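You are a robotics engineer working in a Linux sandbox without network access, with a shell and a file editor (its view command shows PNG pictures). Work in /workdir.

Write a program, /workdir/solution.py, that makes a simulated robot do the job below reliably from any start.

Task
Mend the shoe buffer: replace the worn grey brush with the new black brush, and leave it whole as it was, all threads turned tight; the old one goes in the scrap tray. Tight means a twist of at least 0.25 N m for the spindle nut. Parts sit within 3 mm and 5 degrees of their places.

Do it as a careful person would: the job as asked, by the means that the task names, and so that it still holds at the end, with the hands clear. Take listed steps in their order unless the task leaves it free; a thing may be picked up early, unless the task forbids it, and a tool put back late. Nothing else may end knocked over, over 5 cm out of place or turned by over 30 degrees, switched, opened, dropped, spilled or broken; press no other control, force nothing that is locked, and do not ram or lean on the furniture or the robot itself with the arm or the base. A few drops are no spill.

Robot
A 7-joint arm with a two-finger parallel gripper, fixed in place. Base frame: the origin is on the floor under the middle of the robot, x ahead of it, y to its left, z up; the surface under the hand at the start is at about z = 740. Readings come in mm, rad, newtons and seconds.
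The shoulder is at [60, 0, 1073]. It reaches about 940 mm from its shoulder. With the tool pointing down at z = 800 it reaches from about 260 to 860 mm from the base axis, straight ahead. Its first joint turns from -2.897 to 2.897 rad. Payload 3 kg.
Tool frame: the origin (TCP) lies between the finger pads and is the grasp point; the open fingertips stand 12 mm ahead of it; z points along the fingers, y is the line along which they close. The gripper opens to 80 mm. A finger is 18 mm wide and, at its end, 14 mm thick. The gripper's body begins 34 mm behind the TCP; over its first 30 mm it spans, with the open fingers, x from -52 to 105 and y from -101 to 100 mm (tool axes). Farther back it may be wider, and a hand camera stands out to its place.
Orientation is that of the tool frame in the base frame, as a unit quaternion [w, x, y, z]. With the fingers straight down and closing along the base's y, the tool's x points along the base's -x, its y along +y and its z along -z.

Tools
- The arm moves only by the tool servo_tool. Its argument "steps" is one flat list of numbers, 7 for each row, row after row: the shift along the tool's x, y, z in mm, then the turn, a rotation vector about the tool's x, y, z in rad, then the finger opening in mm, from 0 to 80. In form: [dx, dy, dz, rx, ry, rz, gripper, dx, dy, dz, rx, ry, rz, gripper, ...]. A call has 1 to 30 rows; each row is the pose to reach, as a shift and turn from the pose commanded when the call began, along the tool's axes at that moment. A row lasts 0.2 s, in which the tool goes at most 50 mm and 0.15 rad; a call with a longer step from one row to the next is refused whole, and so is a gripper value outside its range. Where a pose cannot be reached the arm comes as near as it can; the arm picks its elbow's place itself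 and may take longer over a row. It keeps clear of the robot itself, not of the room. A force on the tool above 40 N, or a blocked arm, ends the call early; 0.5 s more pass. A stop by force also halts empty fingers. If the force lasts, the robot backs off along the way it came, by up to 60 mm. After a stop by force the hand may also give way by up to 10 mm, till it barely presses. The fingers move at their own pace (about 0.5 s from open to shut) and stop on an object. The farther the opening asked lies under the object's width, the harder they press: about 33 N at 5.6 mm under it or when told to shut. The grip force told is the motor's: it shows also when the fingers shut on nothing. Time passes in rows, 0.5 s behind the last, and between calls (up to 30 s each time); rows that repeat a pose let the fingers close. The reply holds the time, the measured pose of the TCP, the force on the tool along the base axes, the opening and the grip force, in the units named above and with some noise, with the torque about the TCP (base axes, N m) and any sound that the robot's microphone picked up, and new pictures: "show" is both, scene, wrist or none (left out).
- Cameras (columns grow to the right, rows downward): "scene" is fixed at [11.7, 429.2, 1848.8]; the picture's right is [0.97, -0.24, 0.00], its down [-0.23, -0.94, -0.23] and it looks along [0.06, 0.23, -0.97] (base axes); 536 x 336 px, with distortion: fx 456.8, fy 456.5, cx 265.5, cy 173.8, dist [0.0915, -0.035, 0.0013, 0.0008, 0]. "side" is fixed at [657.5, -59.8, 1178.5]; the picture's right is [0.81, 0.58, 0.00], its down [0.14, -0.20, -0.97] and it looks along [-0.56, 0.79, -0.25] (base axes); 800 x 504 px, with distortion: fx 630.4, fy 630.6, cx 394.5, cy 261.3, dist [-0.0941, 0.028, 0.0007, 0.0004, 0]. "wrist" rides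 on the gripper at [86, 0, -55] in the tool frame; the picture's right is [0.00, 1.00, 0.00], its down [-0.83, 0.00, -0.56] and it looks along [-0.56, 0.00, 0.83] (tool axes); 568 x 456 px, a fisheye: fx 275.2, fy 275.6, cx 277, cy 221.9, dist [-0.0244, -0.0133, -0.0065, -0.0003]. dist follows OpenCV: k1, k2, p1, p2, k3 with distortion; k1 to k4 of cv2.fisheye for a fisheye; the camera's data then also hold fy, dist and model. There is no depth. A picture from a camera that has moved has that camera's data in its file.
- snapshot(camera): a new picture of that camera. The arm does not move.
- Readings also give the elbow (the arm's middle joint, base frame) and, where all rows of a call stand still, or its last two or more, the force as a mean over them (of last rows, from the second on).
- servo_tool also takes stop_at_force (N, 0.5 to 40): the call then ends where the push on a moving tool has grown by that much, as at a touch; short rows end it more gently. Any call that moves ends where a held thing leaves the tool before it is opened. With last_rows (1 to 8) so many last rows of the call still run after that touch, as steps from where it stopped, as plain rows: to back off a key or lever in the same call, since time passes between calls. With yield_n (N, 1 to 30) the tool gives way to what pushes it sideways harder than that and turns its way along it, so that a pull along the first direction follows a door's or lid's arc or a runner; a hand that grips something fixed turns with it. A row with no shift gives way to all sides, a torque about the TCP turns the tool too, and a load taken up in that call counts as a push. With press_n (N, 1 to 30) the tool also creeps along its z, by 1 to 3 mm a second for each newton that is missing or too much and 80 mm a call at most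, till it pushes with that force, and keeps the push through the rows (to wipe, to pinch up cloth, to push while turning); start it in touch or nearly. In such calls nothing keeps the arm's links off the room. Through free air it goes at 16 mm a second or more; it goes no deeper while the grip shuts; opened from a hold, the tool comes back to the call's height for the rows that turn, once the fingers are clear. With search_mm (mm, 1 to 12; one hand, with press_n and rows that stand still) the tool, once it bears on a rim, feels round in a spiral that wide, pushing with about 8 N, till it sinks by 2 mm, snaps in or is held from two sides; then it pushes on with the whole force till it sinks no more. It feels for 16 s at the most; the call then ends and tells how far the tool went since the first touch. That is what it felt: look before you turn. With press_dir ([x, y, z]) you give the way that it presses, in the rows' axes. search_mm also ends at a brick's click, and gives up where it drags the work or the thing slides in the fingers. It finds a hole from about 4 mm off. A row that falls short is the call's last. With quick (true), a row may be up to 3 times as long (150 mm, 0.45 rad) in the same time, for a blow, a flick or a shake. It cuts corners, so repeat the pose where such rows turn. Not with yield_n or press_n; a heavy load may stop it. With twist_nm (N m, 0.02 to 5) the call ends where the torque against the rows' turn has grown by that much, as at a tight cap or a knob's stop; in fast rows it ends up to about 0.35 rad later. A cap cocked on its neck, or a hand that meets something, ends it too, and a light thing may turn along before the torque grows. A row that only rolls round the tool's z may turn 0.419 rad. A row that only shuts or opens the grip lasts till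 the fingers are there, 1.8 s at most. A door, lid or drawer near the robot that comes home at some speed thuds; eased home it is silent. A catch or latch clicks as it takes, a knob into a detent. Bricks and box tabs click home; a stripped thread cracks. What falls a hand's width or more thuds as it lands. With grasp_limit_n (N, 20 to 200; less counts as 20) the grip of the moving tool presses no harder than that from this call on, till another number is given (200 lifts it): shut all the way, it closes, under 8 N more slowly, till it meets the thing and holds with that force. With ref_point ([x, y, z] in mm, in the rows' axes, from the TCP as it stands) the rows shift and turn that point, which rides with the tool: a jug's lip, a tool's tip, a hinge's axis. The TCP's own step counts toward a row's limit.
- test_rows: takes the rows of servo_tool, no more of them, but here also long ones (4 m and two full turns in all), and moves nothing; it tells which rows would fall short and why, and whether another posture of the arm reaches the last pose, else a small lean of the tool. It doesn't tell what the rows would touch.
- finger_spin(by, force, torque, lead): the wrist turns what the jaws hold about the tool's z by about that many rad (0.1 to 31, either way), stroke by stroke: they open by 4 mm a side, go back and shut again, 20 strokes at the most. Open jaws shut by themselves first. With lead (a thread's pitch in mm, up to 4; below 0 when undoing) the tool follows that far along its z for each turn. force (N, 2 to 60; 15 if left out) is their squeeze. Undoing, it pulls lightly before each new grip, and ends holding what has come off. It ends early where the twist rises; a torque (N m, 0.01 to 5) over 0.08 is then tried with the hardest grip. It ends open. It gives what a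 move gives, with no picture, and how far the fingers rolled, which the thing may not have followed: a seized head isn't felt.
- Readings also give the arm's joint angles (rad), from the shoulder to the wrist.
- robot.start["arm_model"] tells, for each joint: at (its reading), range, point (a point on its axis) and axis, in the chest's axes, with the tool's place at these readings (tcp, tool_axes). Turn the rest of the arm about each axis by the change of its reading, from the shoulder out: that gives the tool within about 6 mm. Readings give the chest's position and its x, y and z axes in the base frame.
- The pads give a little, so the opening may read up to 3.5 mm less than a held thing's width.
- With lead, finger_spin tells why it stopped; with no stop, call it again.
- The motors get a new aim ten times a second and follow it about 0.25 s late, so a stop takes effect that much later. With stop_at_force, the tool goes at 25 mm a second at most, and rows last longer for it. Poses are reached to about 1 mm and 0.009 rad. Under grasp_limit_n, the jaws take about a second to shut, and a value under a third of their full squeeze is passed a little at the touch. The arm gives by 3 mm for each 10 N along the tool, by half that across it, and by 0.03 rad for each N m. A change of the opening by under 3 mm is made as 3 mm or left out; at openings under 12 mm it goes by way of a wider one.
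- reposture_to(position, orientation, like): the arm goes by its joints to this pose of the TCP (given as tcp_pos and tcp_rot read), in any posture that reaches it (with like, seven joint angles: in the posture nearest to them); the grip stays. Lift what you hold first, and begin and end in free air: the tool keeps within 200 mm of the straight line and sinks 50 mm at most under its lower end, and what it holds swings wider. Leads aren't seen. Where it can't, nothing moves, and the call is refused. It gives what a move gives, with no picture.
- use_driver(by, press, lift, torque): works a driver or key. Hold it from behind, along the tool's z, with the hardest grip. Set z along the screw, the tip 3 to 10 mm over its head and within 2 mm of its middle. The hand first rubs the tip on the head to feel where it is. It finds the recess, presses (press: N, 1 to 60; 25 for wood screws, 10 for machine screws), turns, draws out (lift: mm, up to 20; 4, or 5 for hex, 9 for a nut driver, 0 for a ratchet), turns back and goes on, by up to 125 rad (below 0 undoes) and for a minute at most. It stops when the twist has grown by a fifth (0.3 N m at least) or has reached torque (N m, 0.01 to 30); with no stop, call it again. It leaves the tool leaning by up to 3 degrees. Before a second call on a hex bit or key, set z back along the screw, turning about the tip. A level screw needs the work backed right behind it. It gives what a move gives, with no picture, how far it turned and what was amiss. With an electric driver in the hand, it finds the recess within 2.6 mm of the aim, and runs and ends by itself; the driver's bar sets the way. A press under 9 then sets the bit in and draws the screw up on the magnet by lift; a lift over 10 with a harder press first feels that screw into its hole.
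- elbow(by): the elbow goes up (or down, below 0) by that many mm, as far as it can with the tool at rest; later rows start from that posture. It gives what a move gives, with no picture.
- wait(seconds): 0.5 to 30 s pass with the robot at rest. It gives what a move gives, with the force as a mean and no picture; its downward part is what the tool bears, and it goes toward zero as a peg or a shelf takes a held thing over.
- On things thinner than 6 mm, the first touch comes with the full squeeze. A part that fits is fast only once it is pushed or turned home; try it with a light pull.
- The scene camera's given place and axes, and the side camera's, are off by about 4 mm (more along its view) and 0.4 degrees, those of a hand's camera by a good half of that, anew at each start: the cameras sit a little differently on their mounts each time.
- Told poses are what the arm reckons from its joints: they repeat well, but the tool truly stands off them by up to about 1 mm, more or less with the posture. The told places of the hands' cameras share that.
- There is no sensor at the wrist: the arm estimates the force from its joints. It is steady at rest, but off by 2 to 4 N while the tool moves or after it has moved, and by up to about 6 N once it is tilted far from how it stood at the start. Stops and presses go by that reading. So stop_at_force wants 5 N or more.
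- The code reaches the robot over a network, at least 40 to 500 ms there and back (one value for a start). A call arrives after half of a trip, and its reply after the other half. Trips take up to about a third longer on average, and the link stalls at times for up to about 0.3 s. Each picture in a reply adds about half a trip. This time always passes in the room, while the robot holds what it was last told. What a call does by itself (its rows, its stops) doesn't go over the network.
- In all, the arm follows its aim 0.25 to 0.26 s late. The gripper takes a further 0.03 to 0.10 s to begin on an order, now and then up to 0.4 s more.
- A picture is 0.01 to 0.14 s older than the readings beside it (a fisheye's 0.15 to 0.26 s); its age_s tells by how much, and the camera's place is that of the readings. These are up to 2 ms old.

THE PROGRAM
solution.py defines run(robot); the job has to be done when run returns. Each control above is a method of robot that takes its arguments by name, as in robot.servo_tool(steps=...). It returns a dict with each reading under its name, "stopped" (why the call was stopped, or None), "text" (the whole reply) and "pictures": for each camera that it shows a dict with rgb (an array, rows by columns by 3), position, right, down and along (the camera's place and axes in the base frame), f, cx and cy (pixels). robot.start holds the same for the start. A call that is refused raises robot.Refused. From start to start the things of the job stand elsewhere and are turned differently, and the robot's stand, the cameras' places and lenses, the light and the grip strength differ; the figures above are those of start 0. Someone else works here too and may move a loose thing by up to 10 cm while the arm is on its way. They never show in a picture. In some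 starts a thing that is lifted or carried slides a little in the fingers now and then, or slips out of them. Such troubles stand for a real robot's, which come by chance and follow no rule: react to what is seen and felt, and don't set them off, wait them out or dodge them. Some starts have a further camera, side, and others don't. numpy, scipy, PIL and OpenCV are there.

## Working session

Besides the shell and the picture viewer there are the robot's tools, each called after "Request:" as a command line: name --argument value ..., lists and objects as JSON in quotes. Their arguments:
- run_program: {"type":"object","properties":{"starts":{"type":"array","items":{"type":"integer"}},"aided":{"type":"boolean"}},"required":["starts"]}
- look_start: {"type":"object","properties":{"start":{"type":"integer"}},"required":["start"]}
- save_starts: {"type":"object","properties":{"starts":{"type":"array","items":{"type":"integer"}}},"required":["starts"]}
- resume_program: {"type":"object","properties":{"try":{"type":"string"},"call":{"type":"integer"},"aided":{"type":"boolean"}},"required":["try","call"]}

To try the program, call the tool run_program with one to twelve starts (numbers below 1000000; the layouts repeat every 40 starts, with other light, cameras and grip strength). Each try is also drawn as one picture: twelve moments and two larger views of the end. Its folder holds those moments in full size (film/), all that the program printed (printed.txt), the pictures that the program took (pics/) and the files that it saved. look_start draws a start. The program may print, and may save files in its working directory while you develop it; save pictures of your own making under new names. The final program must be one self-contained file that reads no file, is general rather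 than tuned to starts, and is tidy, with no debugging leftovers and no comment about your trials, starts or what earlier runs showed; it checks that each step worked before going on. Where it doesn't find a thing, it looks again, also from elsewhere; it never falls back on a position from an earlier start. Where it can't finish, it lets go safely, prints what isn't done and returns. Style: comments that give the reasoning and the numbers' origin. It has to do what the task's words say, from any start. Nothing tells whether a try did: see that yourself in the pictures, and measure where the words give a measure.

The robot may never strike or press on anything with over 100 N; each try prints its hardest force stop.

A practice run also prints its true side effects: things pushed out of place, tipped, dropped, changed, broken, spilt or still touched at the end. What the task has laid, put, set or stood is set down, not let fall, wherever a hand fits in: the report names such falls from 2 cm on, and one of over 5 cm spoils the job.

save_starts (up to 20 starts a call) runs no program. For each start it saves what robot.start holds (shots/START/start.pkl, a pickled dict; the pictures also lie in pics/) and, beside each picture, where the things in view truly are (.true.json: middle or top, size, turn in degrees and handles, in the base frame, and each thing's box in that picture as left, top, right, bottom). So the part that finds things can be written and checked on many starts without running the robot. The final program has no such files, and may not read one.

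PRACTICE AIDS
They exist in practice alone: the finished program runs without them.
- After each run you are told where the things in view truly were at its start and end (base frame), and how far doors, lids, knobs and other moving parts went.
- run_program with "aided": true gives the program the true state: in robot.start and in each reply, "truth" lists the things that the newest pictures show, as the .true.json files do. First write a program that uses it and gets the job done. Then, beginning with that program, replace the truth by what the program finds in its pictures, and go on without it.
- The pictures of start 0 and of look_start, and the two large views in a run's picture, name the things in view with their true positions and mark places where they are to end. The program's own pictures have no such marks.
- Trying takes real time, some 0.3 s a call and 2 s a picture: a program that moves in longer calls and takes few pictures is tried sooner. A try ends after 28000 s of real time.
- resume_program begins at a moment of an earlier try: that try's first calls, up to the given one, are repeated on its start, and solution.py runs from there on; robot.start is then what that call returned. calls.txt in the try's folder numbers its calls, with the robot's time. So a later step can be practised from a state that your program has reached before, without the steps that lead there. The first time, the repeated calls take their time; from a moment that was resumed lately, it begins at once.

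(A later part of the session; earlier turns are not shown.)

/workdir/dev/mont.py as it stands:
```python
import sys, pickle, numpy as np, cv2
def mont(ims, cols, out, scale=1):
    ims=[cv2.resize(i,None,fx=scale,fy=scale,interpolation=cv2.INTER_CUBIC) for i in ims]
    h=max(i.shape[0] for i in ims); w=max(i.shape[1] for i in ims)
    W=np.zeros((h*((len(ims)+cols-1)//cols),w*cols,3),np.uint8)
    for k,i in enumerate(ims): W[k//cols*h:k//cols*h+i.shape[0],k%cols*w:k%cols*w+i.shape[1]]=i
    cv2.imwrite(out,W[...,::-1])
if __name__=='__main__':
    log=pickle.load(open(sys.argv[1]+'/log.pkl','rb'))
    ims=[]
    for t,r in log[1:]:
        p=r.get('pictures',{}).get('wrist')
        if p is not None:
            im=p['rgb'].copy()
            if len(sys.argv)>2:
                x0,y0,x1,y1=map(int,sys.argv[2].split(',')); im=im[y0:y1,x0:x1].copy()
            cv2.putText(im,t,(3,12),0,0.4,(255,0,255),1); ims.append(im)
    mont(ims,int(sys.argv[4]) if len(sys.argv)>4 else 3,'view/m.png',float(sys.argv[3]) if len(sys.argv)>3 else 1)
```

View /workdir/start0/pics/000_scene.png

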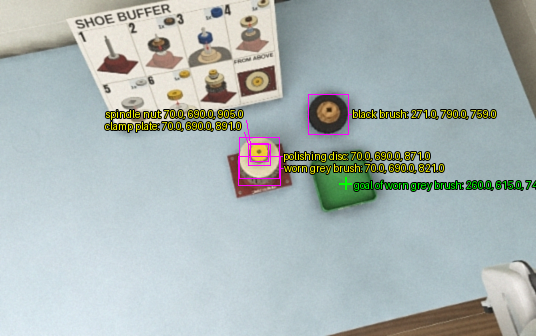

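View /workdir/start0/pics/000_side.png

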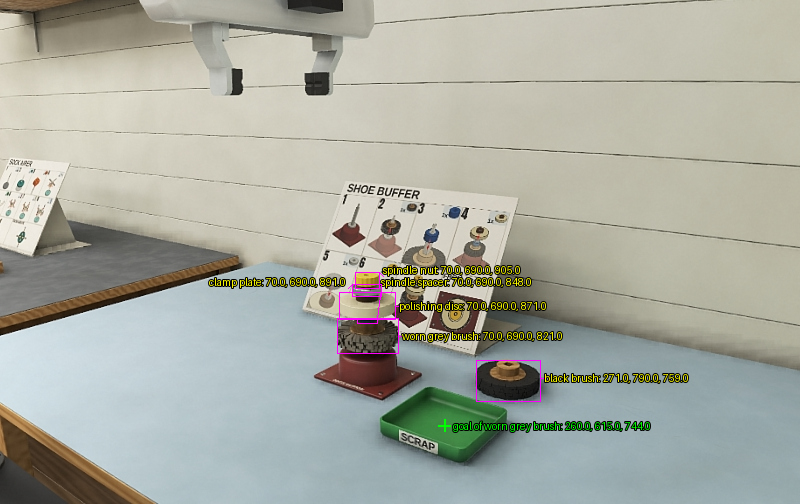

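```bash
cd /workdir; sed -n '151,330p' runs/016_start1/trace.txt | cut -c1-230
```

```text
106 397.2 measure_grip.look.look [720.6 106.9 971.8] az 75 t 45.4 F [ 1.6 -0.5 -1.9] w 35.4 |  
       locate_held black brush [720.3 108.7 932.5] lean 0.0 share 0.99 in tool [-26.8  -0.6  28.8] err [ 0.3 -1.3  0.5] yaw -0.2 true tilt 0
       plan 8 feasible 2 best 0.11 0.1s
107 400.7 mount.carry.travel [642.2 229.8 971.1] az 128 t 45.1 F [ 1.7  1.5 -0.7] w 35.2 |  
108 401.5 mount.measure_grip.look.look [642.2 229.8 970.9] az 128 t 45.1 F [ 2.   1.3 -0.6] w 35.2 |  
       locate clamp plate [461.5 379.8 740. ] lean 0.0 share 0.95 err [ 1.5  0.8 -0. ] yaw -0.8 true tilt 0
       locate_held black brush [640.7 231.3 926.2] lean 0.3 share 0.96 in tool [-30.2   0.   33. ] err [ 0.7 -0.6  1.2] yaw 0.3 true tilt 0
109 403.6 mount.slide_on.settle.travel [642.  228.9 961.2] az 126 t 45.6 F [2.2 0.5 0. ] w 35.2 |  
110 404.6 mount.slide_on.settle.travel [641.9 229.  961.1] az 127 t 45.2 F [ 1.6 -0.1  0.2] w 35.2 |  
111 408.4 mount.slide_on.feel [641.3 228.6 931.4] az 126 t 45.2 F [3.  0.1 0.4] w 35.2 |  
112 412.8 mount.slide_on.feel [641.8 228.5 847.6] az 126 t 45.2 F [ 1.2 -2.9  2.2] w 35.2 |  
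113 414.6 mount.open [641.8 228.4 847.6] az 126 t 45.2 F [2.2 0.  0.4] w 70.2 |  
114 417.1 mount.rise.travel [641.3 228.  943.6] az 126 t 45.2 F [2. 0. 1.] w 70.2 |  
115 417.9 mount.relocate.look.look [641.3 228.1 943.5] az 126 t 45.3 F [2.  0.1 1. ] w 70.2 |  
       locate_on_spindle black brush [640.5 230.2 802.1] lean 0.0 share 0.85 err [ 0.4 -0.8  0.1] yaw -0.2 true tilt 0
       plan 384 feasible 84 best 0.26 1.6s
116 423.2 take.approach.travel [ 702.5 -162.   946.8] az 90 t 45.3 F [ 1.1 -1.6 -0.1] w 70.2 |  
117 424.0 take.approach.relocate.look.look [ 702.5 -161.9  946.9] az 90 t 45.3 F [ 1.1 -1.6 -0.1] w 70.2 |  
       locate spindle spacer [ 701.4 -161.2  739.9] lean 0.0 share 1.00 err [-0.6 -1.1 -0.1] yaw 0.2 true tilt 0
118 425.3 take.approach.close_in.settle.travel [ 701.4 -163.   946.7] az 90 t 44.9 F [ 1.6 -0.2 -1.2] w 70.2 |  
119 428.1 take.approach.close_in.travel [ 701.  -164.3  801.2] az 90 t 45.0 F [ 0.8 -0.9  0.7] w 70.2 |  
120 428.9 take.approach.close_in.relocate.look.look [ 701.1 -164.3  801.5] az 90 t 45.0 F [ 1.  -0.8  0.7] w 70.2 |  
       locate spindle spacer [ 701.2 -161.3  740.2] lean 0.0 share 1.00 err [-0.8 -1.3  0.2] yaw 0.3 true tilt 0
121 431.8 take.approach.close_in.feel [ 700.9 -163.7  756.6] az 90 t 45.0 F [ 1.6 -1.3  1.1] w 70.2 |  
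122 433.5 take.shut [ 701.2 -163.7  756.8] az 90 t 44.9 F [ 1.3 -1.1  0.8] w 30.9 |  
123 437.5 take.rise.travel [ 700.5 -164.   947.9] az 90 t 44.9 F [ 0.6 -0.8 -1.2] w 30.9 |  
124 438.3 measure_grip.look.look [ 700.5 -164.   947.8] az 90 t 44.9 F [ 0.7 -0.8 -1.2] w 30.9 |  
       locate_held spindle spacer [ 700.1 -161.4  931.9] lean 0.0 share 1.00 in tool [-9.4 -0.4 13.1] err [ 0.1 -1.4  0.9] yaw -0.9 true tilt 0
       plan 8 feasible 4 best 0.09 0.2s
125 442.5 mount.carry.travel [640.2 228.9 948.8] az 121 t 45.1 F [ 2.4 -0.8 -0.7] w 30.9 |  
126 443.2 mount.measure_grip.look.look [640.3 228.5 948.7] az 121 t 45.1 F [ 2.4 -0.8 -0.8] w 30.9 |  
       locate_held spindle spacer [638.7 230.8 932.8] lean 0.2 share 0.92 in tool [-9.3 -0.1 13.2] err [ 0.7 -0.2  0.8] yaw -0.4 true tilt 0
127 445.2 mount.slide_on.settle.travel [642.1 227.7 932. ] az 120 t 44.9 F [ 1.4 -0.4 -0.1] w 30.9 |  
128 446.2 mount.slide_on.settle.travel [641.9 228.6 931.4] az 120 t 45.0 F [ 2.5 -0.5 -0.4] w 30.9 |  
129 447.2 mount.slide_on.settle.travel [641.1 227.4 932.7] az 120 t 45.0 F [ 2.4  0.6 -0.8] w 30.9 |  
130 448.2 mount.slide_on.settle.travel [641.8 228.5 931.5] az 120 t 45.0 F [1.6 0.  0.3] w 30.8 |  
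131 451.9 mount.slide_on.feel [641.7 227.6 903.3] az 120 t 44.6 F [1.5 0.2 0.2] w 30.8 |  
132 454.7 mount.slide_on.feel [642.4 227.9 856.7] az 120 t 45.0 F [ 0.  -2.4  3.8] w 30.9 |  
133 456.5 mount.open [642.3 227.9 856.7] az 120 t 44.9 F [1.5 0.6 0.1] w 69.9 |  
134 458.9 mount.rise.travel [641.4 228.6 943.3] az 120 t 44.9 F [ 3.5 -0.6 -0.4] w 69.9 |  
135 459.7 mount.relocate.look.look [641.4 228.7 943.2] az 120 t 45.0 F [ 3.5 -0.7 -0.4] w 69.9 |  
       locate_on_spindle spindle spacer [640.9 230.3 840.1] lean 0.0 share 0.82 err [ 0.9 -0.7  0.1] yaw -0.2 true tilt 0
       plan 48 feasible 23 best 0.41 0.2s
136 463.7 take.approach.travel [521.  530.2 964.4] az -180 t 0.1 F [ 1.  -0.8  0.8] w 69.9 |  
137 464.5 take.approach.relocate.look.look [521.2 530.  964.4] az -180 t 0.2 F [ 1.  -0.9  0.8] w 69.9 |  
       locate polishing disc [520.1 530.1 740. ] lean 0.0 share 0.87 err [ 1.1  1.1 -0. ] yaw 1.0 true tilt 0
138 467.6 take.approach.close_in.travel [520.4 530.  817. ] az 180 t -0.2 F [-0.2 -0.4  1.2] w 69.9 |  
139 468.4 take.approach.close_in.relocate.look.look [520.5 529.9 817.1] az 180 t -0.2 F [-0.1 -0.4  1.2] w 69.9 |  
       locate polishing disc [520.4 529.9 740.4] lean 0.1 share 0.95 err [1.4 0.9 0.4] yaw 0.4 true tilt 0
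140 471.7 take.approach.close_in.feel [520.  530.1 771. ] az 180 t -0.2 F [0.2 0.3 0.9] w 69.9 |  
141 473.3 take.shut [520.6 530.1 771.4] az -180 t 0.2 F [1.1 0.1 0.6] w 29.5 |  
142 477.3 take.rise.travel [519.4 529.4 962.7] az 180 t 0.3 F [-0.4  0.4 -0.4] w 29.5 |  
143 478.1 measure_grip.look.look [519.5 529.5 962.6] az 180 t 0.2 F [-0.3  0.5 -0.5] w 29.5 |  
       locate_held polishing disc None
       plan 192 feasible 96 best 0.05 0.4s
144 480.7 park.carry.travel [520.7 530.9 963. ] az 180 t 0.2 F [ 0.8 -0.2 -0.3] w 29.5 |  
145 483.1 park.set_down.travel [520.6 529.9 816.3] az 180 t 0.3 F [-0.1 -0.3 -0.1] w 29.5 |  
146 483.9 park.set_down.measure_grip.look.look [520.6 529.9 816.1] az 180 t 0.3 F [ 0.  -0.3 -0.2] w 29.5 |  
       locate_held polishing disc None
147 487.8 park.set_down.feel [520.9 530.9 771.1] az 180 t 0.3 F [0.6 0.4 1.5] w 29.5 | stopped in row 11: the force on the tool changed by as much  stopped in row 11: the force on the tool changed by as much as was asked; the comm
148 489.1 park.set_down.open [520.9 530.9 771.2] az 180 t 0.3 F [0.5 0.3 1.6] w 69.5 |  
149 492.9 park.set_down.rise.travel [520.7 530.8 945.1] az 180 t 0.3 F [-0.2 -0.3 -0.5] w 69.5 |  
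150 493.7 park.relocate.look.look [520.7 530.9 945.1] az 180 t 0.3 F [-0.3 -0.1 -0.4] w 69.5 |  
       locate polishing disc [520.5 532.2 740. ] lean 0.0 share 0.87 err [0.5 1.2 0. ] yaw -0.4 true tilt 0
  SETBACK the polishing disc needs another grip
       plan 48 feasible 23 best 0.05 0.2s
151 495.6 take.approach.travel [520.5 532.  963.4] az 180 t 0.2 F [ 0.8 -0.8 -1. ] w 69.5 |  
152 496.4 take.approach.relocate.look.look [520.5 532.1 963.4] az 180 t 0.2 F [ 0.8 -0.8 -1.1] w 69.5 |  
       locate polishing disc [520.6 532.  739.9] lean 0.0 share 0.86 err [ 0.5  1.  -0.1] yaw -0.3 true tilt 0
153 499.6 take.approach.close_in.travel [521.1 532.  816.5] az 180 t -0.2 F [ 0.  -0.4  0.9] w 69.5 |  
154 500.4 take.approach.close_in.relocate.look.look [521.2 532.  816.7] az 180 t -0.2 F [-0.1 -0.4  0.9] w 69.5 |  
       locate polishing disc [520.5 531.7 740.2] lean 0.1 share 0.97 err [0.5 0.7 0.2] yaw -0.8 true tilt 0
155 503.3 take.approach.close_in.feel [520.1 531.8 771.5] az 180 t -0.2 F [0.2 0.1 1.3] w 69.5 |  
156 505.1 take.shut [520.1 531.7 771.5] az 180 t -0.2 F [0.5 0.5 1.4] w 29.5 |  
157 509.1 take.rise.travel [520.8 531.2 963.1] az 180 t -0.2 F [ 0.6 -0.6 -0.6] w 29.6 |  
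158 509.9 measure_grip.look.look [520.8 531.2 963. ] az 180 t -0.2 F [ 0.4 -0.6 -0.6] w 29.6 |  
       locate_held polishing disc None
       plan 192 feasible 96 best 0.05 0.4s
159 512.6 park.carry.travel [520.  530.6 963.6] az -180 t -0.2 F [0.1 0.5 0.6] w 29.6 |  
160 515.0 park.set_down.travel [519.2 530.9 816.1] az -179 t -0.1 F [ 0.1 -0.1 -0.1] w 29.6 |  
161 515.8 park.set_down.measure_grip.look.look [519.2 530.9 816. ] az -179 t -0.1 F [ 0.2 -0.1 -0.2] w 29.6 |  
       locate_held polishing disc None
162 519.5 park.set_down.feel [519.1 530.8 773.6] az -179 t -0.1 F [0.3 0.3 1.6] w 29.6 | stopped in row 11: the force on the tool changed by as much  stopped in row 11: the force on the tool changed by as much as was asked; the co
163 521.3 park.set_down.open [519.1 530.8 773.6] az -179 t -0.1 F [0.6 0.6 1.2] w 69.5 |  
164 525.1 park.set_down.rise.travel [519.1 530.9 945.2] az -179 t -0.1 F [ 0.1 -0.3  0. ] w 69.5 |  
165 525.9 park.relocate.look.look [519.1 530.8 944.9] az -179 t -0.1 F [ 0.2 -0.2  0. ] w 69.5 |  
       locate polishing disc [519.4 531.8 739.9] lean 0.0 share 0.87 err [ 0.4  0.8 -0.1] yaw 0.6 true tilt 0
  SETBACK the polishing disc needs another grip
       plan 48 feasible 23 best 0.05 0.3s
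166 528.0 take.approach.travel [519.9 531.7 964.1] az 180 t -0.1 F [-0.5  0.3  0.1] w 69.5 |  
167 528.8 take.approach.relocate.look.look [519.9 531.6 964. ] az 180 t -0.1 F [-0.6  0.3  0.1] w 69.5 |  
       locate polishing disc [519.6 531.8 740. ] lean 0.0 share 0.86 err [ 0.6  0.8 -0. ] yaw 0.7 true tilt 0
168 531.9 take.approach.close_in.travel [518.7 532.1 816.5] az 180 t -0.1 F [-0.4 -0.6  0.7] w 69.5 |  
169 532.7 take.approach.close_in.relocate.look.look [518.7 532.  816.5] az 180 t -0.1 F [-0.4 -0.5  0.5] w 69.5 |  
       locate polishing disc [519.5 531.7 740.2] lean 0.1 share 0.94 err [0.5 0.7 0.2] yaw 0.4 true tilt 0
170 535.7 take.approach.close_in.feel [519.1 532.  771. ] az 180 t 0.0 F [ 0.5  0.3 -0.5] w 69.5 |  
171 537.3 take.shut [519.4 532.  771.5] az 180 t 0.1 F [1.1 0.6 0.2] w 29.8 |  
172 541.3 take.rise.travel [520.3 532.4 963.4] az 180 t 0.1 F [ 0.8  0.4 -0.5] w 29.9 |  
173 542.1 measure_grip.look.look [520.3 532.4 963.1] az 180 t 0.1 F [ 0.9  0.4 -0.5] w 29.9 |  
       locate_held polishing disc None
       plan 192 feasible 96 best 0.05 0.5s
174 544.9 park.carry.travel [519.8 530.2 963.6] az -178 t 0.1 F [ 0.   0.3 -0.4] w 29.9 |  
175 547.3 park.set_down.travel [519.4 531.1 816.4] az -177 t 0.2 F [ 0.   0.6 -0.1] w 29.9 |  
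176 548.0 park.set_down.measure_grip.look.look [519.4 531.1 816.5] az -177 t 0.2 F [0.  0.6 0. ] w 29.9 |  
       locate_held polishing disc None
177 551.6 park.set_down.feel [519.8 530.4 771.3] az -177 t 0.1 F [ 0.8 -0.2  2.8] w 29.9 |  
178 553.0 park.set_down.open [519.8 530.2 770.3] az -177 t 0.1 F [ 0.3 -0.4  1.5] w 69.9 |  
179 556.8 park.set_down.rise.travel [520.4 530.2 945. ] az -177 t 0.2 F [-0.3  0.4 -1.1] w 69.9 |  
180 557.6 park.relocate.look.look [520.5 530.3 944.9] az -177 t 0.1 F [-0.4  0.3 -1.1] w 69.9 |  
       locate polishing disc [520.2 532.8 740. ] lean 0.0 share 0.88 err [1.2 0.8 0. ] yaw -0.0 true tilt 0
  SETBACK the polishing disc needs another grip
       plan 48 feasible 23 best 0.05 0.2s
181 559.6 take.approach.travel [520.1 532.8 963.5] az 180 t 0.1 F [-0.6  0.  -0.2] w 69.9 |  
182 560.3 take.approach.relocate.look.look [520.1 532.8 963.4] az 180 t 0.1 F [-0.5  0.1 -0.2] w 69.9 |  
       locate polishing disc [520.3 532.8 740. ] lean 0.0 share 0.86 err [ 1.3  0.8 -0. ] yaw -0.1 true tilt 0
183 563.5 take.approach.close_in.travel [520.3 532.8 816.2] az 180 t 0.1 F [-0.9 -0.4  0.2] w 69.9 |  
184 564.3 take.approach.close_in.relocate.look.look [520.4 532.8 816.3] az 180 t 0.1 F [-0.9 -0.4  0.2] w 69.9 |  
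       locate polishing disc [520.4 532.5 740.4] lean 0.1 share 0.97 err [1.4 0.5 0.4] yaw -0.4 true tilt 0
185 567.3 take.approach.close_in.feel [520.  533.1 771.3] az 180 t 0.1 F [0.4 0.2 1.4] w 69.9 |  
186 568.9 take.shut [520.4 532.9 771.7] az 180 t 0.1 F [0.9 0.  0.9] w 29.6 |  
187 572.9 take.rise.travel [519.7 532.7 963.2] az 180 t 0.1 F [ 0.8 -0.4 -0.2] w 29.6 |  
188 573.7 measure_grip.look.look [519.7 532.7 963.1] az 180 t 0.1 F [ 0.8 -0.5 -0.1] w 29.6 |  
       locate_held polishing disc [522.4 533.8 930.6] lean 0.1 share 0.50 in tool [-2.7  1.1 32.5] err [ 3.3  0.8 -1.4] yaw 1.7 true tilt 0
       plan 8 feasible 4 best 0.09 0.2s
189 578.0 mount.carry.travel [636.8 231.  965.3] az 147 t 0.1 F [ 0.5 -0.3 -0.5] w 29.6 |  
190 578.8 mount.measure_grip.look.look [636.8 231.  965. ] az 147 t 0.1 F [ 0.4 -0.3 -0.6] w 29.6 |  
       locate_held polishing disc None
       plan 192 feasible 86 best 0.86 0.6s
191 582.8 park.carry.travel [427.8 259.4 964.9] az 177 t 0.3 F [ 0.6 -0.6 -0.6] w 29.6 |  
192 585.2 park.set_down.travel [428.4 259.6 817.1] az 177 t -0.1 F [ 0.5  0.4 -0.7] w 29.6 |  
193 586.0 park.set_down.measure_grip.look.look [428.4 259.6 817.3] az 177 t -0.1 F [ 0.5  0.4 -0.9] w 29.6 |  
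       locate_held polishing disc None
194 589.8 park.set_down.feel [427.4 259.3 771.4] az 177 t -0.1 F [ 0.8 -0.1 -0.2] w 29.6 |  
195 591.1 park.set_down.open [427.5 259.4 771.4] az 177 t 0.4 F [ 1.5 -0.2 -0.1] w 69.7 |  
196 594.9 park.set_down.rise.travel [426.1 258.7 945.1] az 177 t 0.4 F [ 0.8  0.9 -1.1] w 69.7 |  
197 595.7 park.relocate.look.look [426.1 258.8 945. ] az 177 t 0.4 F [ 0.8  0.9 -1.2] w 69.7 |  
       locate polishing disc [427.8 260.4 739.9] lean 0.0 share 0.93 err [ 0.8  0.4 -0.1] yaw 0.0 true tilt 0
  SETBACK the polishing disc needs another grip
       plan 48 feasible 20 best 0.82 0.3s
198 597.9 take.approach.travel [428.1 260.5 963.5] az 180 t -0.2 F [-0.8 -0.6  0. ] w 69.7 |  
199 598.6 take.approach.relocate.look.look [428.1 260.4 963.5] az 180 t -0.2 F [-0.8 -0.6  0. ] w 69.7 |  
       locate polishing disc [427.5 260.4 740. ] lean 0.0 share 0.88 err [ 0.5  0.4 -0. ] yaw 1.1 true tilt 0
200 601.8 take.approach.close_in.travel [427.  260.7 816.5] az 180 t -0.2 F [ 0.6  0.8 -0.2] w 69.7 |  
201 602.6 take.approach.close_in.relocate.look.look [426.9 260.6 816.7] az 180 t -0.2 F [ 0.6  0.8 -0.2] w 69.7 |  
       locate polishing disc [427.5 259.9 740.2] lean 0.1 share 0.94 err [ 0.5 -0.2  0.2] yaw 0.1 true tilt 0
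202 605.6 take.approach.close_in.feel [427.6 260.4 771.8] az -180 t -0.1 F [ 1.4 -0.2  1.1] w 69.7 |  
203 607.4 take.shut [428.1 260.4 772. ] az -180 t 0.3 F [ 1.  -0.3  1.3] w 29.5 |  
204 611.4 take.rise.travel [427.2 259.4 963.7] az -180 t 0.3 F [ 1.1 -0.2 -0.3] w 29.6 |  
205 612.2 measure_grip.look.look [427.2 259.4 963.5] az -180 t 0.3 F [ 1.1 -0.2 -0.3] w 29.6 |  
       locate_held polishing disc None
       plan 192 feasible 79 best 0.74 0.7s
206 615.4 park.carry.travel [431.4 261.6 963.7] az -178 t 0.3 F [-0.5 -0.8 -0.4] w 29.6 |  
207 617.8 park.set_down.travel [430.7 260.9 816.7] az -178 t 0.3 F [ 0.6 -0.2  0.4] w 29.6 |  
208 618.5 park.set_down.measure_grip.look.look [430.7 260.9 816.9] az -178 t 0.3 F [ 0.7 -0.2  0.4] w 29.6 |  
       locate_held polishing disc None
209 622.4 park.set_down.feel [430.8 261.  771.8] az -178 t 0.3 F [0.5 0.1 0.9] w 29.6 | stopped in row 11: the force on the tool changed by as much  stopped in row 11: the force on the tool changed by as much as was asked; the com
210 623.8 park.set_down.open [430.8 261.  771.8] az -178 t 0.3 F [0.5 0.1 1. ] w 69.5 |  
211 627.6 park.set_down.rise.travel [431.2 260.6 944.9] az -178 t 0.5 F [ 0.4 -0.1  0.2] w 69.5 |  
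212 628.4 park.relocate.look.look [431.2 260.7 944.8] az -178 t 0.5 F [0.3 0.  0.3] w 69.5 |  
       locate polishing disc [430.3 262.1 740. ] lean 0.0 share 0.90 err [ 0.3  1.1 -0. ] yaw -0.1 true tilt 0
  SETBACK the polishing disc needs another grip
       plan 48 feasible 20 best 0.79 0.3s
213 630.4 take.approach.travel [430.1 262.  963.8] az 180 t -0.1 F [ 0.4 -0.3  0. ] w 69.5 |  
214 631.2 take.approach.relocate.look.look [430.1 262.1 963.8] az 180 t -0.1 F [ 0.4 -0.6  0. ] w 69.5 |  
       locate polishing disc [430.4 262.1 740. ] lean 0.0 share 0.89 err [0.4 1.1 0. ] yaw 0.6 true tilt 0
215 634.3 take.approach.close_in.travel [430.7 262.5 816.2] az 180 t -0.1 F [0.2 0.  0.9] w 69.5 |  
216 635.1 take.approach.close_in.relocate.look.look [430.7 262.5 816.3] az 180 t -0.1 F [0.1 0.  0.8] w 69.5 |  
       locate polishing disc [430.6 262.  740.3] lean 0.1 share 0.96 err [0.5 1.  0.3] yaw -0.2 true tilt 0
217 638.1 take.approach.close_in.feel [429.8 261.3 771.7] az -180 t -0.1 F [ 0.2 -0.6  0.2] w 69.5 |  
218 639.0 take.approach.close_in.settle.travel [431.3 262.7 771.7] az 180 t 0.3 F [ 1.1 -0.2  1.1] w 69.5 |  
219 640.0 take.approach.close_in.settle.travel [430.2 261.6 772.1] az 180 t -0.1 F [0.2 0.4 2. ] w 69.5 |  
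220 641.8 take.shut [430.2 261.7 772. ] az 180 t -0.1 F [0.2 0.3 2. ] w 29.4 |  
221 645.8 take.rise.travel [429.8 261.2 963.9] az 180 t -0.1 F [-0.2 -0.4 -1.2] w 29.4 |  
222 646.6 measure_grip.look.look [429.7 261.2 963.7] az 180 t -0.0 F [-0.1 -0.3 -1.2] w 29.4 |  
       locate_held polishing disc None
       plan 192 feasible 81 best 0.78 0.4s
223 649.2 park.carry.travel [431.  260.2 963.4] az 180 t -0.1 F [ 0.3 -0.1 -1. ] w 29.4 |  
224 651.6 park.set_down.travel [429.3 259.8 817.1] az -180 t 0.0 F [ 1.   1.  -0.5] w 29.4 |  
225 652.3 park.set_down.measure_grip.look.look [429.4 259.7 817.3] az -180 t 0.0 F [ 1.   1.  -0.5] w 29.4 |  
       locate_held polishing disc None
```

```bash
cd /workdir; for k in 0 2 3 4 5 7; do echo == $k; grep -n "SETBACK\|stopped\|heard" runs/016_start$k/trace.txt | cut -c1-200 | grep -v "come off\|as much" | head -14; done; cat dev/t1.py | head -40; cat dev/data.py
```

```text
== 0
137:  SETBACK the worn brush is not seen in the tray
176:  SETBACK something is in the way under the worn grey brush
188:  SETBACK something is in the way under the worn grey brush
200:  SETBACK something is in the way under the worn grey brush
212:  SETBACK something is in the way under the worn grey brush
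224:  SETBACK something is in the way under the worn grey brush
236:  SETBACK something is in the way under the worn grey brush
248:  SETBACK something is in the way under the worn grey brush
260:  SETBACK something is in the way under the worn grey brush
272:  SETBACK something is in the way under the worn grey brush
284:  SETBACK something is in the way under the worn grey brush
296:  SETBACK something is in the way under the worn grey brush
308:  SETBACK something is in the way under the worn grey brush
320:  SETBACK something is in the way under the worn grey brush
== 2
137:  SETBACK the worn brush is not seen in the tray
170:  SETBACK something is in the way under the worn grey brush
180:  SETBACK something is in the way under the worn grey brush
190:  SETBACK something is in the way under the worn grey brush
200:  SETBACK something is in the way under the worn grey brush
210:  SETBACK something is in the way under the worn grey brush
219:145 510.4 scrap.set_down.feel [ 465.  -406.2  820.3] az 166 t -0.1 F [-1.9  0.7 -0.1] w 34.9 | stopped in row 3: the force on the tool passed its limit at  stops so far: 1, the hardest at 40 N sto
220:  SETBACK something is in the way under the worn grey brush
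230:  SETBACK something is in the way under the worn grey brush
240:  SETBACK something is in the way under the worn grey brush
250:  SETBACK something is in the way under the worn grey brush
260:  SETBACK something is in the way under the worn grey brush
270:  SETBACK something is in the way under the worn grey brush
280:  SETBACK something is in the way under the worn grey brush
== 3
3:  SETBACK the arm fell short of a pose
6:  SETBACK the arm fell short of a pose
9:  SETBACK the arm fell short of a pose
12:  SETBACK the arm fell short of a pose
15:  SETBACK the arm fell short of a pose
18:  SETBACK the arm fell short of a pose
21:  SETBACK the arm fell short of a pose
24:  SETBACK the arm fell short of a pose
27:  SETBACK the arm fell short of a pose
30:  SETBACK the arm fell short of a pose
33:  SETBACK the arm fell short of a pose
36:  SETBACK the arm fell short of a pose
39:  SETBACK the arm fell short of a pose
42:  SETBACK the arm fell short of a pose
== 4
145:  SETBACK the black brush has been moved
219:  SETBACK the polishing disc needs another grip
243:  SETBACK the polishing disc needs another grip
271:  SETBACK the polishing disc needs another grip
299:  SETBACK the polishing disc needs another grip
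323:  SETBACK the polishing disc needs another grip
346:  SETBACK the polishing disc needs another grip
370:  SETBACK the polishing disc needs another grip
394:  SETBACK the polishing disc needs another grip
417:  SETBACK the polishing disc needs another grip
441:  SETBACK the polishing disc needs another grip
464:  SETBACK the polishing disc needs another grip
488:  SETBACK the polishing disc needs another grip
511:  SETBACK the polishing disc needs another grip
== 5
105: 73 341.3 park.carry.travel [790.3  81.8 948.3] az -60 t 45.1 F [ 0.3  0.9 -1.2] w 0.0 | stopped in row 11: the held thing left the tool; the command heard: thud stopped in row 11: the held thing 
106:  SETBACK the spindle spacer has left the fingers
173:  SETBACK the spindle spacer is not where it was
203:  SETBACK the spindle spacer is not where it was
229:  SETBACK the spindle spacer is not where it was
254:  SETBACK the spindle spacer is not where it was
272:  SETBACK the spindle spacer is not where it was
294:  SETBACK the spindle spacer is not where it was
318:  SETBACK the spindle spacer is not where it was
337:  SETBACK the spindle spacer is not where it was
362:  SETBACK the spindle spacer is not where it was
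385:  SETBACK the spindle spacer is not where it was
404:  SETBACK the spindle spacer is not where it was
441:  SETBACK the spindle spacer is not where it was
== 7
211:  SETBACK the polishing disc needs another grip
220:  SETBACK the polishing disc has been moved
245:  SETBACK the polishing disc needs another grip
269:  SETBACK the polishing disc needs another grip
293:  SETBACK the polishing disc needs another grip
317:  SETBACK the polishing disc needs another grip
341:  SETBACK the polishing disc needs another grip
365:  SETBACK the polishing disc needs another grip
388:  SETBACK the polishing disc needs another grip
411:  SETBACK the polishing disc needs another grip
435:  SETBACK the polishing disc needs another grip
459:  SETBACK the polishing disc needs another grip
483:  SETBACK the polishing disc needs another grip
507:  SETBACK the polishing disc needs another grip
import sys; sys.path.insert(0,'dev')
exec(open('src/a_shapes.py').read()+open('src/b_vision.py').read())
from look1 import L
from mont import mont
np.set_printoptions(precision=2,suppress=True,linewidth=200)
def toolpose(r):
    T=np.eye(4); q=r['tcp_rot']; T[:3,:3]=Rotation.from_quat([*q[1:],q[0]]).as_matrix(); T[:3,3]=r['tcp_pos']; return T
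def pic(run,tag,k=0,mount=np.eye(4)):
    r=[r for t,r in L(run) if t==tag and 'wrist' in r.get('pictures',{})][k]
    return Picture(r['pictures']['wrist'],mount,toolpose(r),r['gripper_width'])
def draw(p,thing,pose,half=90,s=3):
    M=inv(p.pose)@pose
    pts,found,across,w=p.edges(M,thing,1.5); at=p.pixels(apply(M,pts))
    c=p.pixels(apply(M,np.array([[0,0,thing.height*0.7]])))[0]
    A=np.array([[s,0,(half-c[0])*s],[0,s,(half-c[1])*s]])
    im=p.lens['rgb'].astype(np.float32)*(0.6+0.4*p.usable[...,None])
    im=cv2.warpAffine(im.astype(np.uint8),A,(2*half*s,2*half*s),flags=cv2.INTER_CUBIC)
    for a,f,ww in zip(at,found,w):
        ok=norm(a-f)<1 and ww>.3
        cv2.circle(im,tuple(((a@A[:,:2].T+A[:,2])*16).round().astype(int)),20,(0,255,0) if ok else (255,0,255),-1,cv2.LINE_AA,4)
    return im
def resid(ps,thing,poses):
    out={}
    for p,pose in zip(ps,poses):
        M=inv(p.pose)@pose
        pts,found,across,w=p.edges(M,thing,2.5); at=p.pixels(apply(M,pts))
        rad=np.c_[pts[:,:2],0*pts[:,0]]; r=norm(rad,axis=1); rad/=r[:,None]
        g=((p.pixels(apply(M,pts+rad))-at)*across).sum(1); gz=((p.pixels(apply(M,pts+[0,0,1]))-at)*across).sum(1); d=((found-at)*across).sum(1)
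        for P,a,b,c,ww,rr in zip(pts,g,gz,d,w,r):
            if ww>.3: out.setdefault((round(P[2],1),'hole' if rr<9 else ('box' if rr>53 else round(rr,1)))+((('x' if abs(abs(P[0])-thing.solids[0].half[0])<.01 else 'y'),) if rr>53 else ()),[]).append((a,b,c))
    for k,v in sorted(out.items(),key=str):
        v=np.array(v); w=np.ones(len(v))
        for _ in range(6):
            x=np.linalg.solve(v[:,:2].T*w@v[:,:2]+np.diag([.1,3]),v[:,:2].T*w@v[:,2]); e=v[:,2]-v[:,:2]@x; w=1/(1+(e/.5)**2)
        print('   ',k,len(v),'dr,dz',x,'mad',np.median(abs(e)).round(2))
if __name__=='__main__':
    B=Thing('b',(Solid((67.5,55),0,5,'t'),Solid((47,),5,50),Solid((50,),62,86),Solid((43.7,),116,131.7,'tb'),Solid((18,),132,146),Solid((22.7,),146,155.7,'t'),Solid((18.4,),156,173.8,'t')),hole=(4.5,))
    ps=[pic('003',t) for t in ('over','over2','over3','at','after spin')]
    ims=[draw(p,B,standing((640,230),740,-QUARTER),140,2) for p in ps]
    mont(ims,3,'view/m.png')
import pickle, json, glob, numpy as np
def start(i):
    s=pickle.load(open(f'/workdir/shots/{i}/start.pkl','rb')); th={}
    for f in glob.glob(f'/workdir/shots/{i}/pics/*.true.json'):
        for t in json.load(open(f))['things']: th[t['name']]=t
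    return s,th
```

```bash
cd /workdir; grep -n "polishing disc" runs/016_start1/trace.txt | tail -8; tail -75 runs/016_start1/trace.txt | cut -c1-250; cat runs/016_start1/printed.txt | tail; ls runs/016_start1
```

```text
499:       locate_held polishing disc [341.4 351.8 782.4] lean 0.2 share 0.52 in tool [-2.7  0.9 35.6] err [ 1.4  2.8 -1.6] yaw 2.6 true tilt 0
504:       locate polishing disc [339.8 349.3 739.8] lean 0.0 share 0.92 err [ 0.8  1.3 -0.2] yaw -0.5 true tilt 0
505:  SETBACK the polishing disc needs another grip
509:       locate polishing disc [339.6 349.2 739.9] lean 0.0 share 0.86 err [ 0.6  1.2 -0.1] yaw 1.9 true tilt 0
512:       locate polishing disc [339.5 348.9 740.2] lean 0.1 share 0.97 err [0.5 0.9 0.2] yaw -0.1 true tilt 0
517:       locate_held polishing disc [342.  349.9 931.4] lean 0.2 share 0.50 in tool [-2.   1.4 32.6] err [ 2.9  0.9 -1.6] yaw -0.6 true tilt 0
521:       locate_held polishing disc [639.6 230.2 930.2] lean 0.2 share 0.56 in tool [-1.6  1.5 32.3] err [ 2.6  0.2 -0.8] yaw 0.8 true tilt 0
529:       locate_on_spindle polishing disc [640.7 230.5 856.2] lean 0.0 share 0.80 err [0.6 0.5 0.2] yaw 0.8 true tilt 0
363 954.6 take.rise.travel [460.4 379.7 856.5] az -180 t -0.1 F [-0.6 -0.3 -0.8] w 0.0 | stopped in row 9: the held thing left the tool; the commande stopped in row 9: the held thing left the tool; the commanded pose is now the measured one
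  SETBACK the clamp plate has left the fingers
364 956.2 rise.open [460.9 379.4 856.3] az -180 t -0.1 F [ 0.  -0.5  0.1] w 69.9 |  
365 958.6 rise.travel [460.2 379.4 945. ] az -180 t -0.1 F [0.8 0.1 0. ] w 69.9 |  
       plan 2 feasible 1 best 0.09 0.1s
366 961.1 search.go.travel [641.1 230.3 974.9] az -158 t -0.0 F [ 0.3  0.  -0.8] w 69.9 |  
367 961.9 search.look [640.5 230.4 974.7] az -158 t -0.0 F [-0.5  0.7 -0.2] w 69.9 |  
       locate_on_spindle clamp plate None
368 963.0 search.lookouts.go_home.travel [640.4 230.  990.2] az -158 t -0.0 F [-0.1 -0.4 -1.6] w 69.9 |  
369 965.0 search.lookouts.go_home.travel [ 505.8  177.7 1100. ] az -158 t -0.1 F [-0.1  0.1 -0.2] w 69.9 |  
370 966.6 search.lookouts.go_home.reposture [ 505.7  177.2 1100.1] az -158 t 0.0 F [0.1 0.2 0.2] w 69.9 |  
371 967.4 search.lookouts.look [ 505.7  177.3 1100.4] az -158 t -0.1 F [-0.1  0.2  0.2] w 69.9 |  
       plan 2 feasible 1 best 0.03 0.1s
372 969.6 search.look_at.go.travel [ 390.1  308.7 1059.4] az -137 t 0.1 F [ 0.2  0.2 -0.7] w 69.9 |  
373 970.4 search.look_at.look [ 390.2  308.7 1059.3] az -137 t -0.0 F [ 0.2  0.1 -0.5] w 69.9 |  
       locate clamp plate [461.5 377.2 740. ] lean 0.0 share 0.97 err [0.5 1.2 0. ] yaw -0.9 true tilt 0
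       plan 48 feasible 21 best 0.12 0.3s
374 973.0 take.approach.travel [461.1 377.4 946.3] az -135 t 0.1 F [-0.2  0.3 -0.8] w 69.9 |  
375 973.8 take.approach.relocate.look.look [461.  377.3 946.4] az -135 t 0.1 F [-0.3  0.3 -0.9] w 69.9 |  
       locate clamp plate [461.4 377.4 740. ] lean 0.0 share 0.94 err [ 0.4  1.4 -0. ] yaw -1.1 true tilt 0
376 976.9 take.approach.close_in.travel [461.6 377.4 798. ] az -135 t 0.1 F [ 1.7 -0.3  0.3] w 69.9 |  
377 977.7 take.approach.close_in.relocate.look.look [461.6 377.2 798.1] az -135 t 0.1 F [ 1.7 -0.3  0.2] w 69.9 |  
       locate clamp plate [461.3 377.1 740.3] lean 0.0 share 0.92 err [0.3 1.1 0.3] yaw -0.2 true tilt 0
378 980.5 take.approach.close_in.feel [461.1 377.4 753.7] az -135 t -0.1 F [-0.3 -0.5  0.7] w 69.9 |  
379 982.1 take.shut [461.1 377.4 753.7] az -135 t -0.1 F [-0.3 -0.4  0.8] w 44.6 |  
380 986.1 take.rise.travel [461.2 377.1 945.5] az -135 t -0.1 F [ 0.1  1.1 -0.7] w 44.6 |  
381 986.9 measure_grip.look.look [461.1 377.2 945.3] az -135 t -0.1 F [ 0.3  1.2 -0.7] w 44.6 |  
       locate_held clamp plate [460.3 377.7 932.2] lean 0.1 share 0.89 in tool [ 0.2  0.9 13.1] err [0.3 0.7 0.2] yaw -0.1 true tilt 0
       plan 8 feasible 4 best 0.30 0.1s
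382 990.4 mount.carry.travel [641.6 230.7 945.1] az -75 t 0.2 F [-0.3  0.6 -1.4] w 44.6 |  
383 991.1 mount.measure_grip.look.look [641.5 230.8 945.2] az -75 t 0.2 F [-0.2  0.7 -1.3] w 44.6 |  
       locate_held clamp plate [640.7 231.7 932.1] lean 0.2 share 0.83 in tool [-1.1  0.5 13.1] err [-0.3  0.7  0.1] yaw 0.3 true tilt 0
384 993.0 mount.slide_on.settle.travel [640.8 229.4 929.6] az -74 t -0.4 F [-0.1  0.5 -0.9] w 44.6 |  
385 993.9 mount.slide_on.settle.travel [640.8 229.9 929.1] az -74 t 0.1 F [ 0.1 -0.2 -0.4] w 44.6 |  
386 997.7 mount.slide_on.feel [641.  230.  900.5] az -74 t 0.1 F [0.1 0.9 0.1] w 44.5 |  
387 998.7 mount.slide_on.feel [640.7 229.1 899.7] az -74 t 0.1 F [-1.7  1.6  3.1] w 44.6 |  
388 1000.1 mount.open [641.  229.1 897.7] az -74 t -0.4 F [ 0.3 -0.3  0.3] w 69.5 |  
389 1001.7 mount.rise.travel [641.  229.2 945.3] az -74 t -0.4 F [ 0.7  0.1 -0.7] w 69.5 |  
390 1002.4 mount.relocate.look.look [641.1 229.3 945.2] az -74 t -0.4 F [ 0.8  0.1 -0.6] w 69.5 |  
       locate_on_spindle clamp plate [640.3 230.3 886.1] lean 0.0 share 0.91 err [0.3 0.3 0.1] yaw -0.2 true tilt 0
       plan 48 feasible 23 best 0.09 0.3s
391 1005.1 take.approach.travel [550.2 413.2 945.2] az -60 t 0.1 F [ 0.6 -1.  -0.2] w 69.5 |  
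392 1005.9 take.approach.relocate.look.look [550.2 413.2 945.2] az -60 t 0.0 F [ 0.5 -1.  -0.1] w 69.5 |  
       locate spindle nut [550.8 413.2 740. ] lean 0.0 share 0.89 err [ 0.8  1.2 -0. ] yaw 19.4 true tilt 0
393 1008.9 take.approach.close_in.travel [551.4 413.1 798.3] az -60 t 0.2 F [0.  0.3 0.4] w 69.5 |  
394 1009.7 take.approach.close_in.relocate.look.look [551.5 412.9 798.6] az -60 t 0.2 F [0.  0.5 0.5] w 69.5 |  
       locate spindle nut [550.7 413.2 740.1] lean 0.0 share 0.89 err [0.7 1.2 0.1] yaw -9.5 true tilt 0
395 1012.5 take.approach.close_in.feel [550.5 413.  754. ] az -60 t 0.2 F [ 0.7 -0.3  0.8] w 69.5 |  
396 1014.1 take.shut [550.5 413.  754.1] az -60 t 0.2 F [ 0.8 -0.4  0.8] w 36.3 |  
397 1018.1 take.rise.travel [551.7 412.9 946.8] az -60 t 0.0 F [ 0.4 -0.5 -1. ] w 36.3 |  
398 1018.9 measure_grip.look.look [551.7 412.9 946.6] az -60 t 0.0 F [ 0.4 -0.5 -0.9] w 36.3 |  
       locate_held spindle nut [551.1 413.  932.3] lean 0.4 share 0.67 in tool [-0.4  0.4 14.3] err [0.2 1.  0.3] yaw 35.8 true tilt 0
       plan 24 feasible 11 best 0.04 0.2s
399 1021.5 mount.carry.travel [640.5 229.5 946. ] az -83 t 0.1 F [-0.3  0.9 -0.9] w 36.3 |  
400 1022.3 mount.measure_grip.look.look [640.4 229.9 946.1] az -83 t 0.1 F [-0.3  1.  -1. ] w 36.3 |  
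       locate_held spindle nut [639.8 229.7 932.1] lean 0.2 share 0.78 in tool [ 0.1  0.7 14. ] err [-0.2  0.6  0.1] yaw -37.4 true tilt 0
401 1024.1 mount.slide_on.settle.travel [641.1 230.6 930.5] az -100 t -0.0 F [ 0.1  0.5 -0.1] w 36.3 |  
402 1026.7 mount.slide_on.feel [641.  230.5 917.7] az -100 t -0.0 F [-0.1  0.3  1.1] w 36.3 | stopped in row 10: the force on the tool changed by as much  stopped in row 10: the force on the tool changed by as much as was asked; the commanded pose no
403 1092.3 mount.tighten.spin [640.5 229.  912.9] az 69 t -0.3 F [ 0.6  0.4 -0.5] w 55.5 |  fingers rolled: 19.024 strokes: 7
404 1093.8 mount.tighten.close_in.travel [639.6 231.  962.5] az 69 t -0.1 F [-0.1 -0.8  0.1] w 55.5 |  
405 1094.6 mount.tighten.close_in.relocate.look.look [639.7 230.7 962.6] az 69 t -0.1 F [ 0.1 -0.7  0.1] w 55.5 |  
       locate_on_spindle spindle nut [640.2 230.5 899.7] lean 0.0 share 0.81 err [ 0.2  0.5 -0.3] yaw 4.8 true tilt 0
406 1097.6 mount.tighten.close_in.feel [640.8 230.5 913.8] az 69 t -0.1 F [1.  0.6 0.4] w 55.5 |  
407 1161.0 mount.tighten.spin [640.9 229.1 910.5] az 69 t 0.3 F [-0.1  1.   0. ] w 55.5 |  fingers rolled: 15.708 strokes: 6
408 1162.6 mount.tighten.close_in.travel [639.9 230.3 959. ] az 69 t -0.1 F [-0.2  0.4 -0.9] w 55.5 |  
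409 1163.4 mount.tighten.close_in.relocate.look.look [640.  230.3 958.8] az 69 t -0.1 F [-0.1  0.6 -1. ] w 55.5 |  
       locate_on_spindle spindle nut [640.3 230.4 896.6] lean 0.0 share 0.83 err [0.3 0.4 0.6] yaw 5.8 true tilt 0
410 1166.4 mount.tighten.close_in.feel [640.6 230.6 910.1] az 69 t 0.2 F [0.2 0.5 0. ] w 55.5 |  
411 1211.7 mount.tighten.spin [640.7 229.5 908.9] az 114 t -0.2 F [ 0.5 -0.1 -0.7] w 55.9 | the twist at the wrist rose to the torque asked for fingers rolled: 3.7 strokes: 6 stopped: the twist at the wrist rose to the torque asked for
412 1213.1 mount.tighten.rise.open [640.7 229.5 908.9] az 114 t -0.2 F [ 0.5 -0.1 -0.7] w 69.9 |  
413 1214.7 mount.tighten.rise.travel [640.4 228.9 944.6] az 114 t -0.2 F [ 0.1  0.1 -1.7] w 69.9 |  
414 1215.4 mount.tighten.relocate.look.look [640.4 228.9 944.4] az 114 t -0.2 F [ 0.   0.2 -1.7] w 69.9 |  
       locate_on_spindle spindle nut [640.2 230.5 896.2] lean 0.0 share 0.79 err [0.2 0.5 0.2] yaw -42.2 true tilt 0
415 1217.0 withdraw.travel [ 640.7  229.  1020.3] az 114 t -0.2 F [0.4 0.3 0.4] w 69.9 |  
cpu 86 s
Setback: the polishing disc needs another grip
Setback: the polishing disc needs another grip
Setback: the polishing disc needs another grip
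Setback: the polishing disc needs another grip
Setback: the polishing disc needs another grip
Setback: the polishing disc needs another grip
Setback: the polishing disc needs another grip
Setback: the polishing disc needs another grip
Setback: the clamp plate has left the fingers
Done: the black brush is on, the nut is tight and the worn brush is in the tray.
calls.txt
film
film.png
log.pkl
pics
printed.txt
solution.py
trace.txt
```

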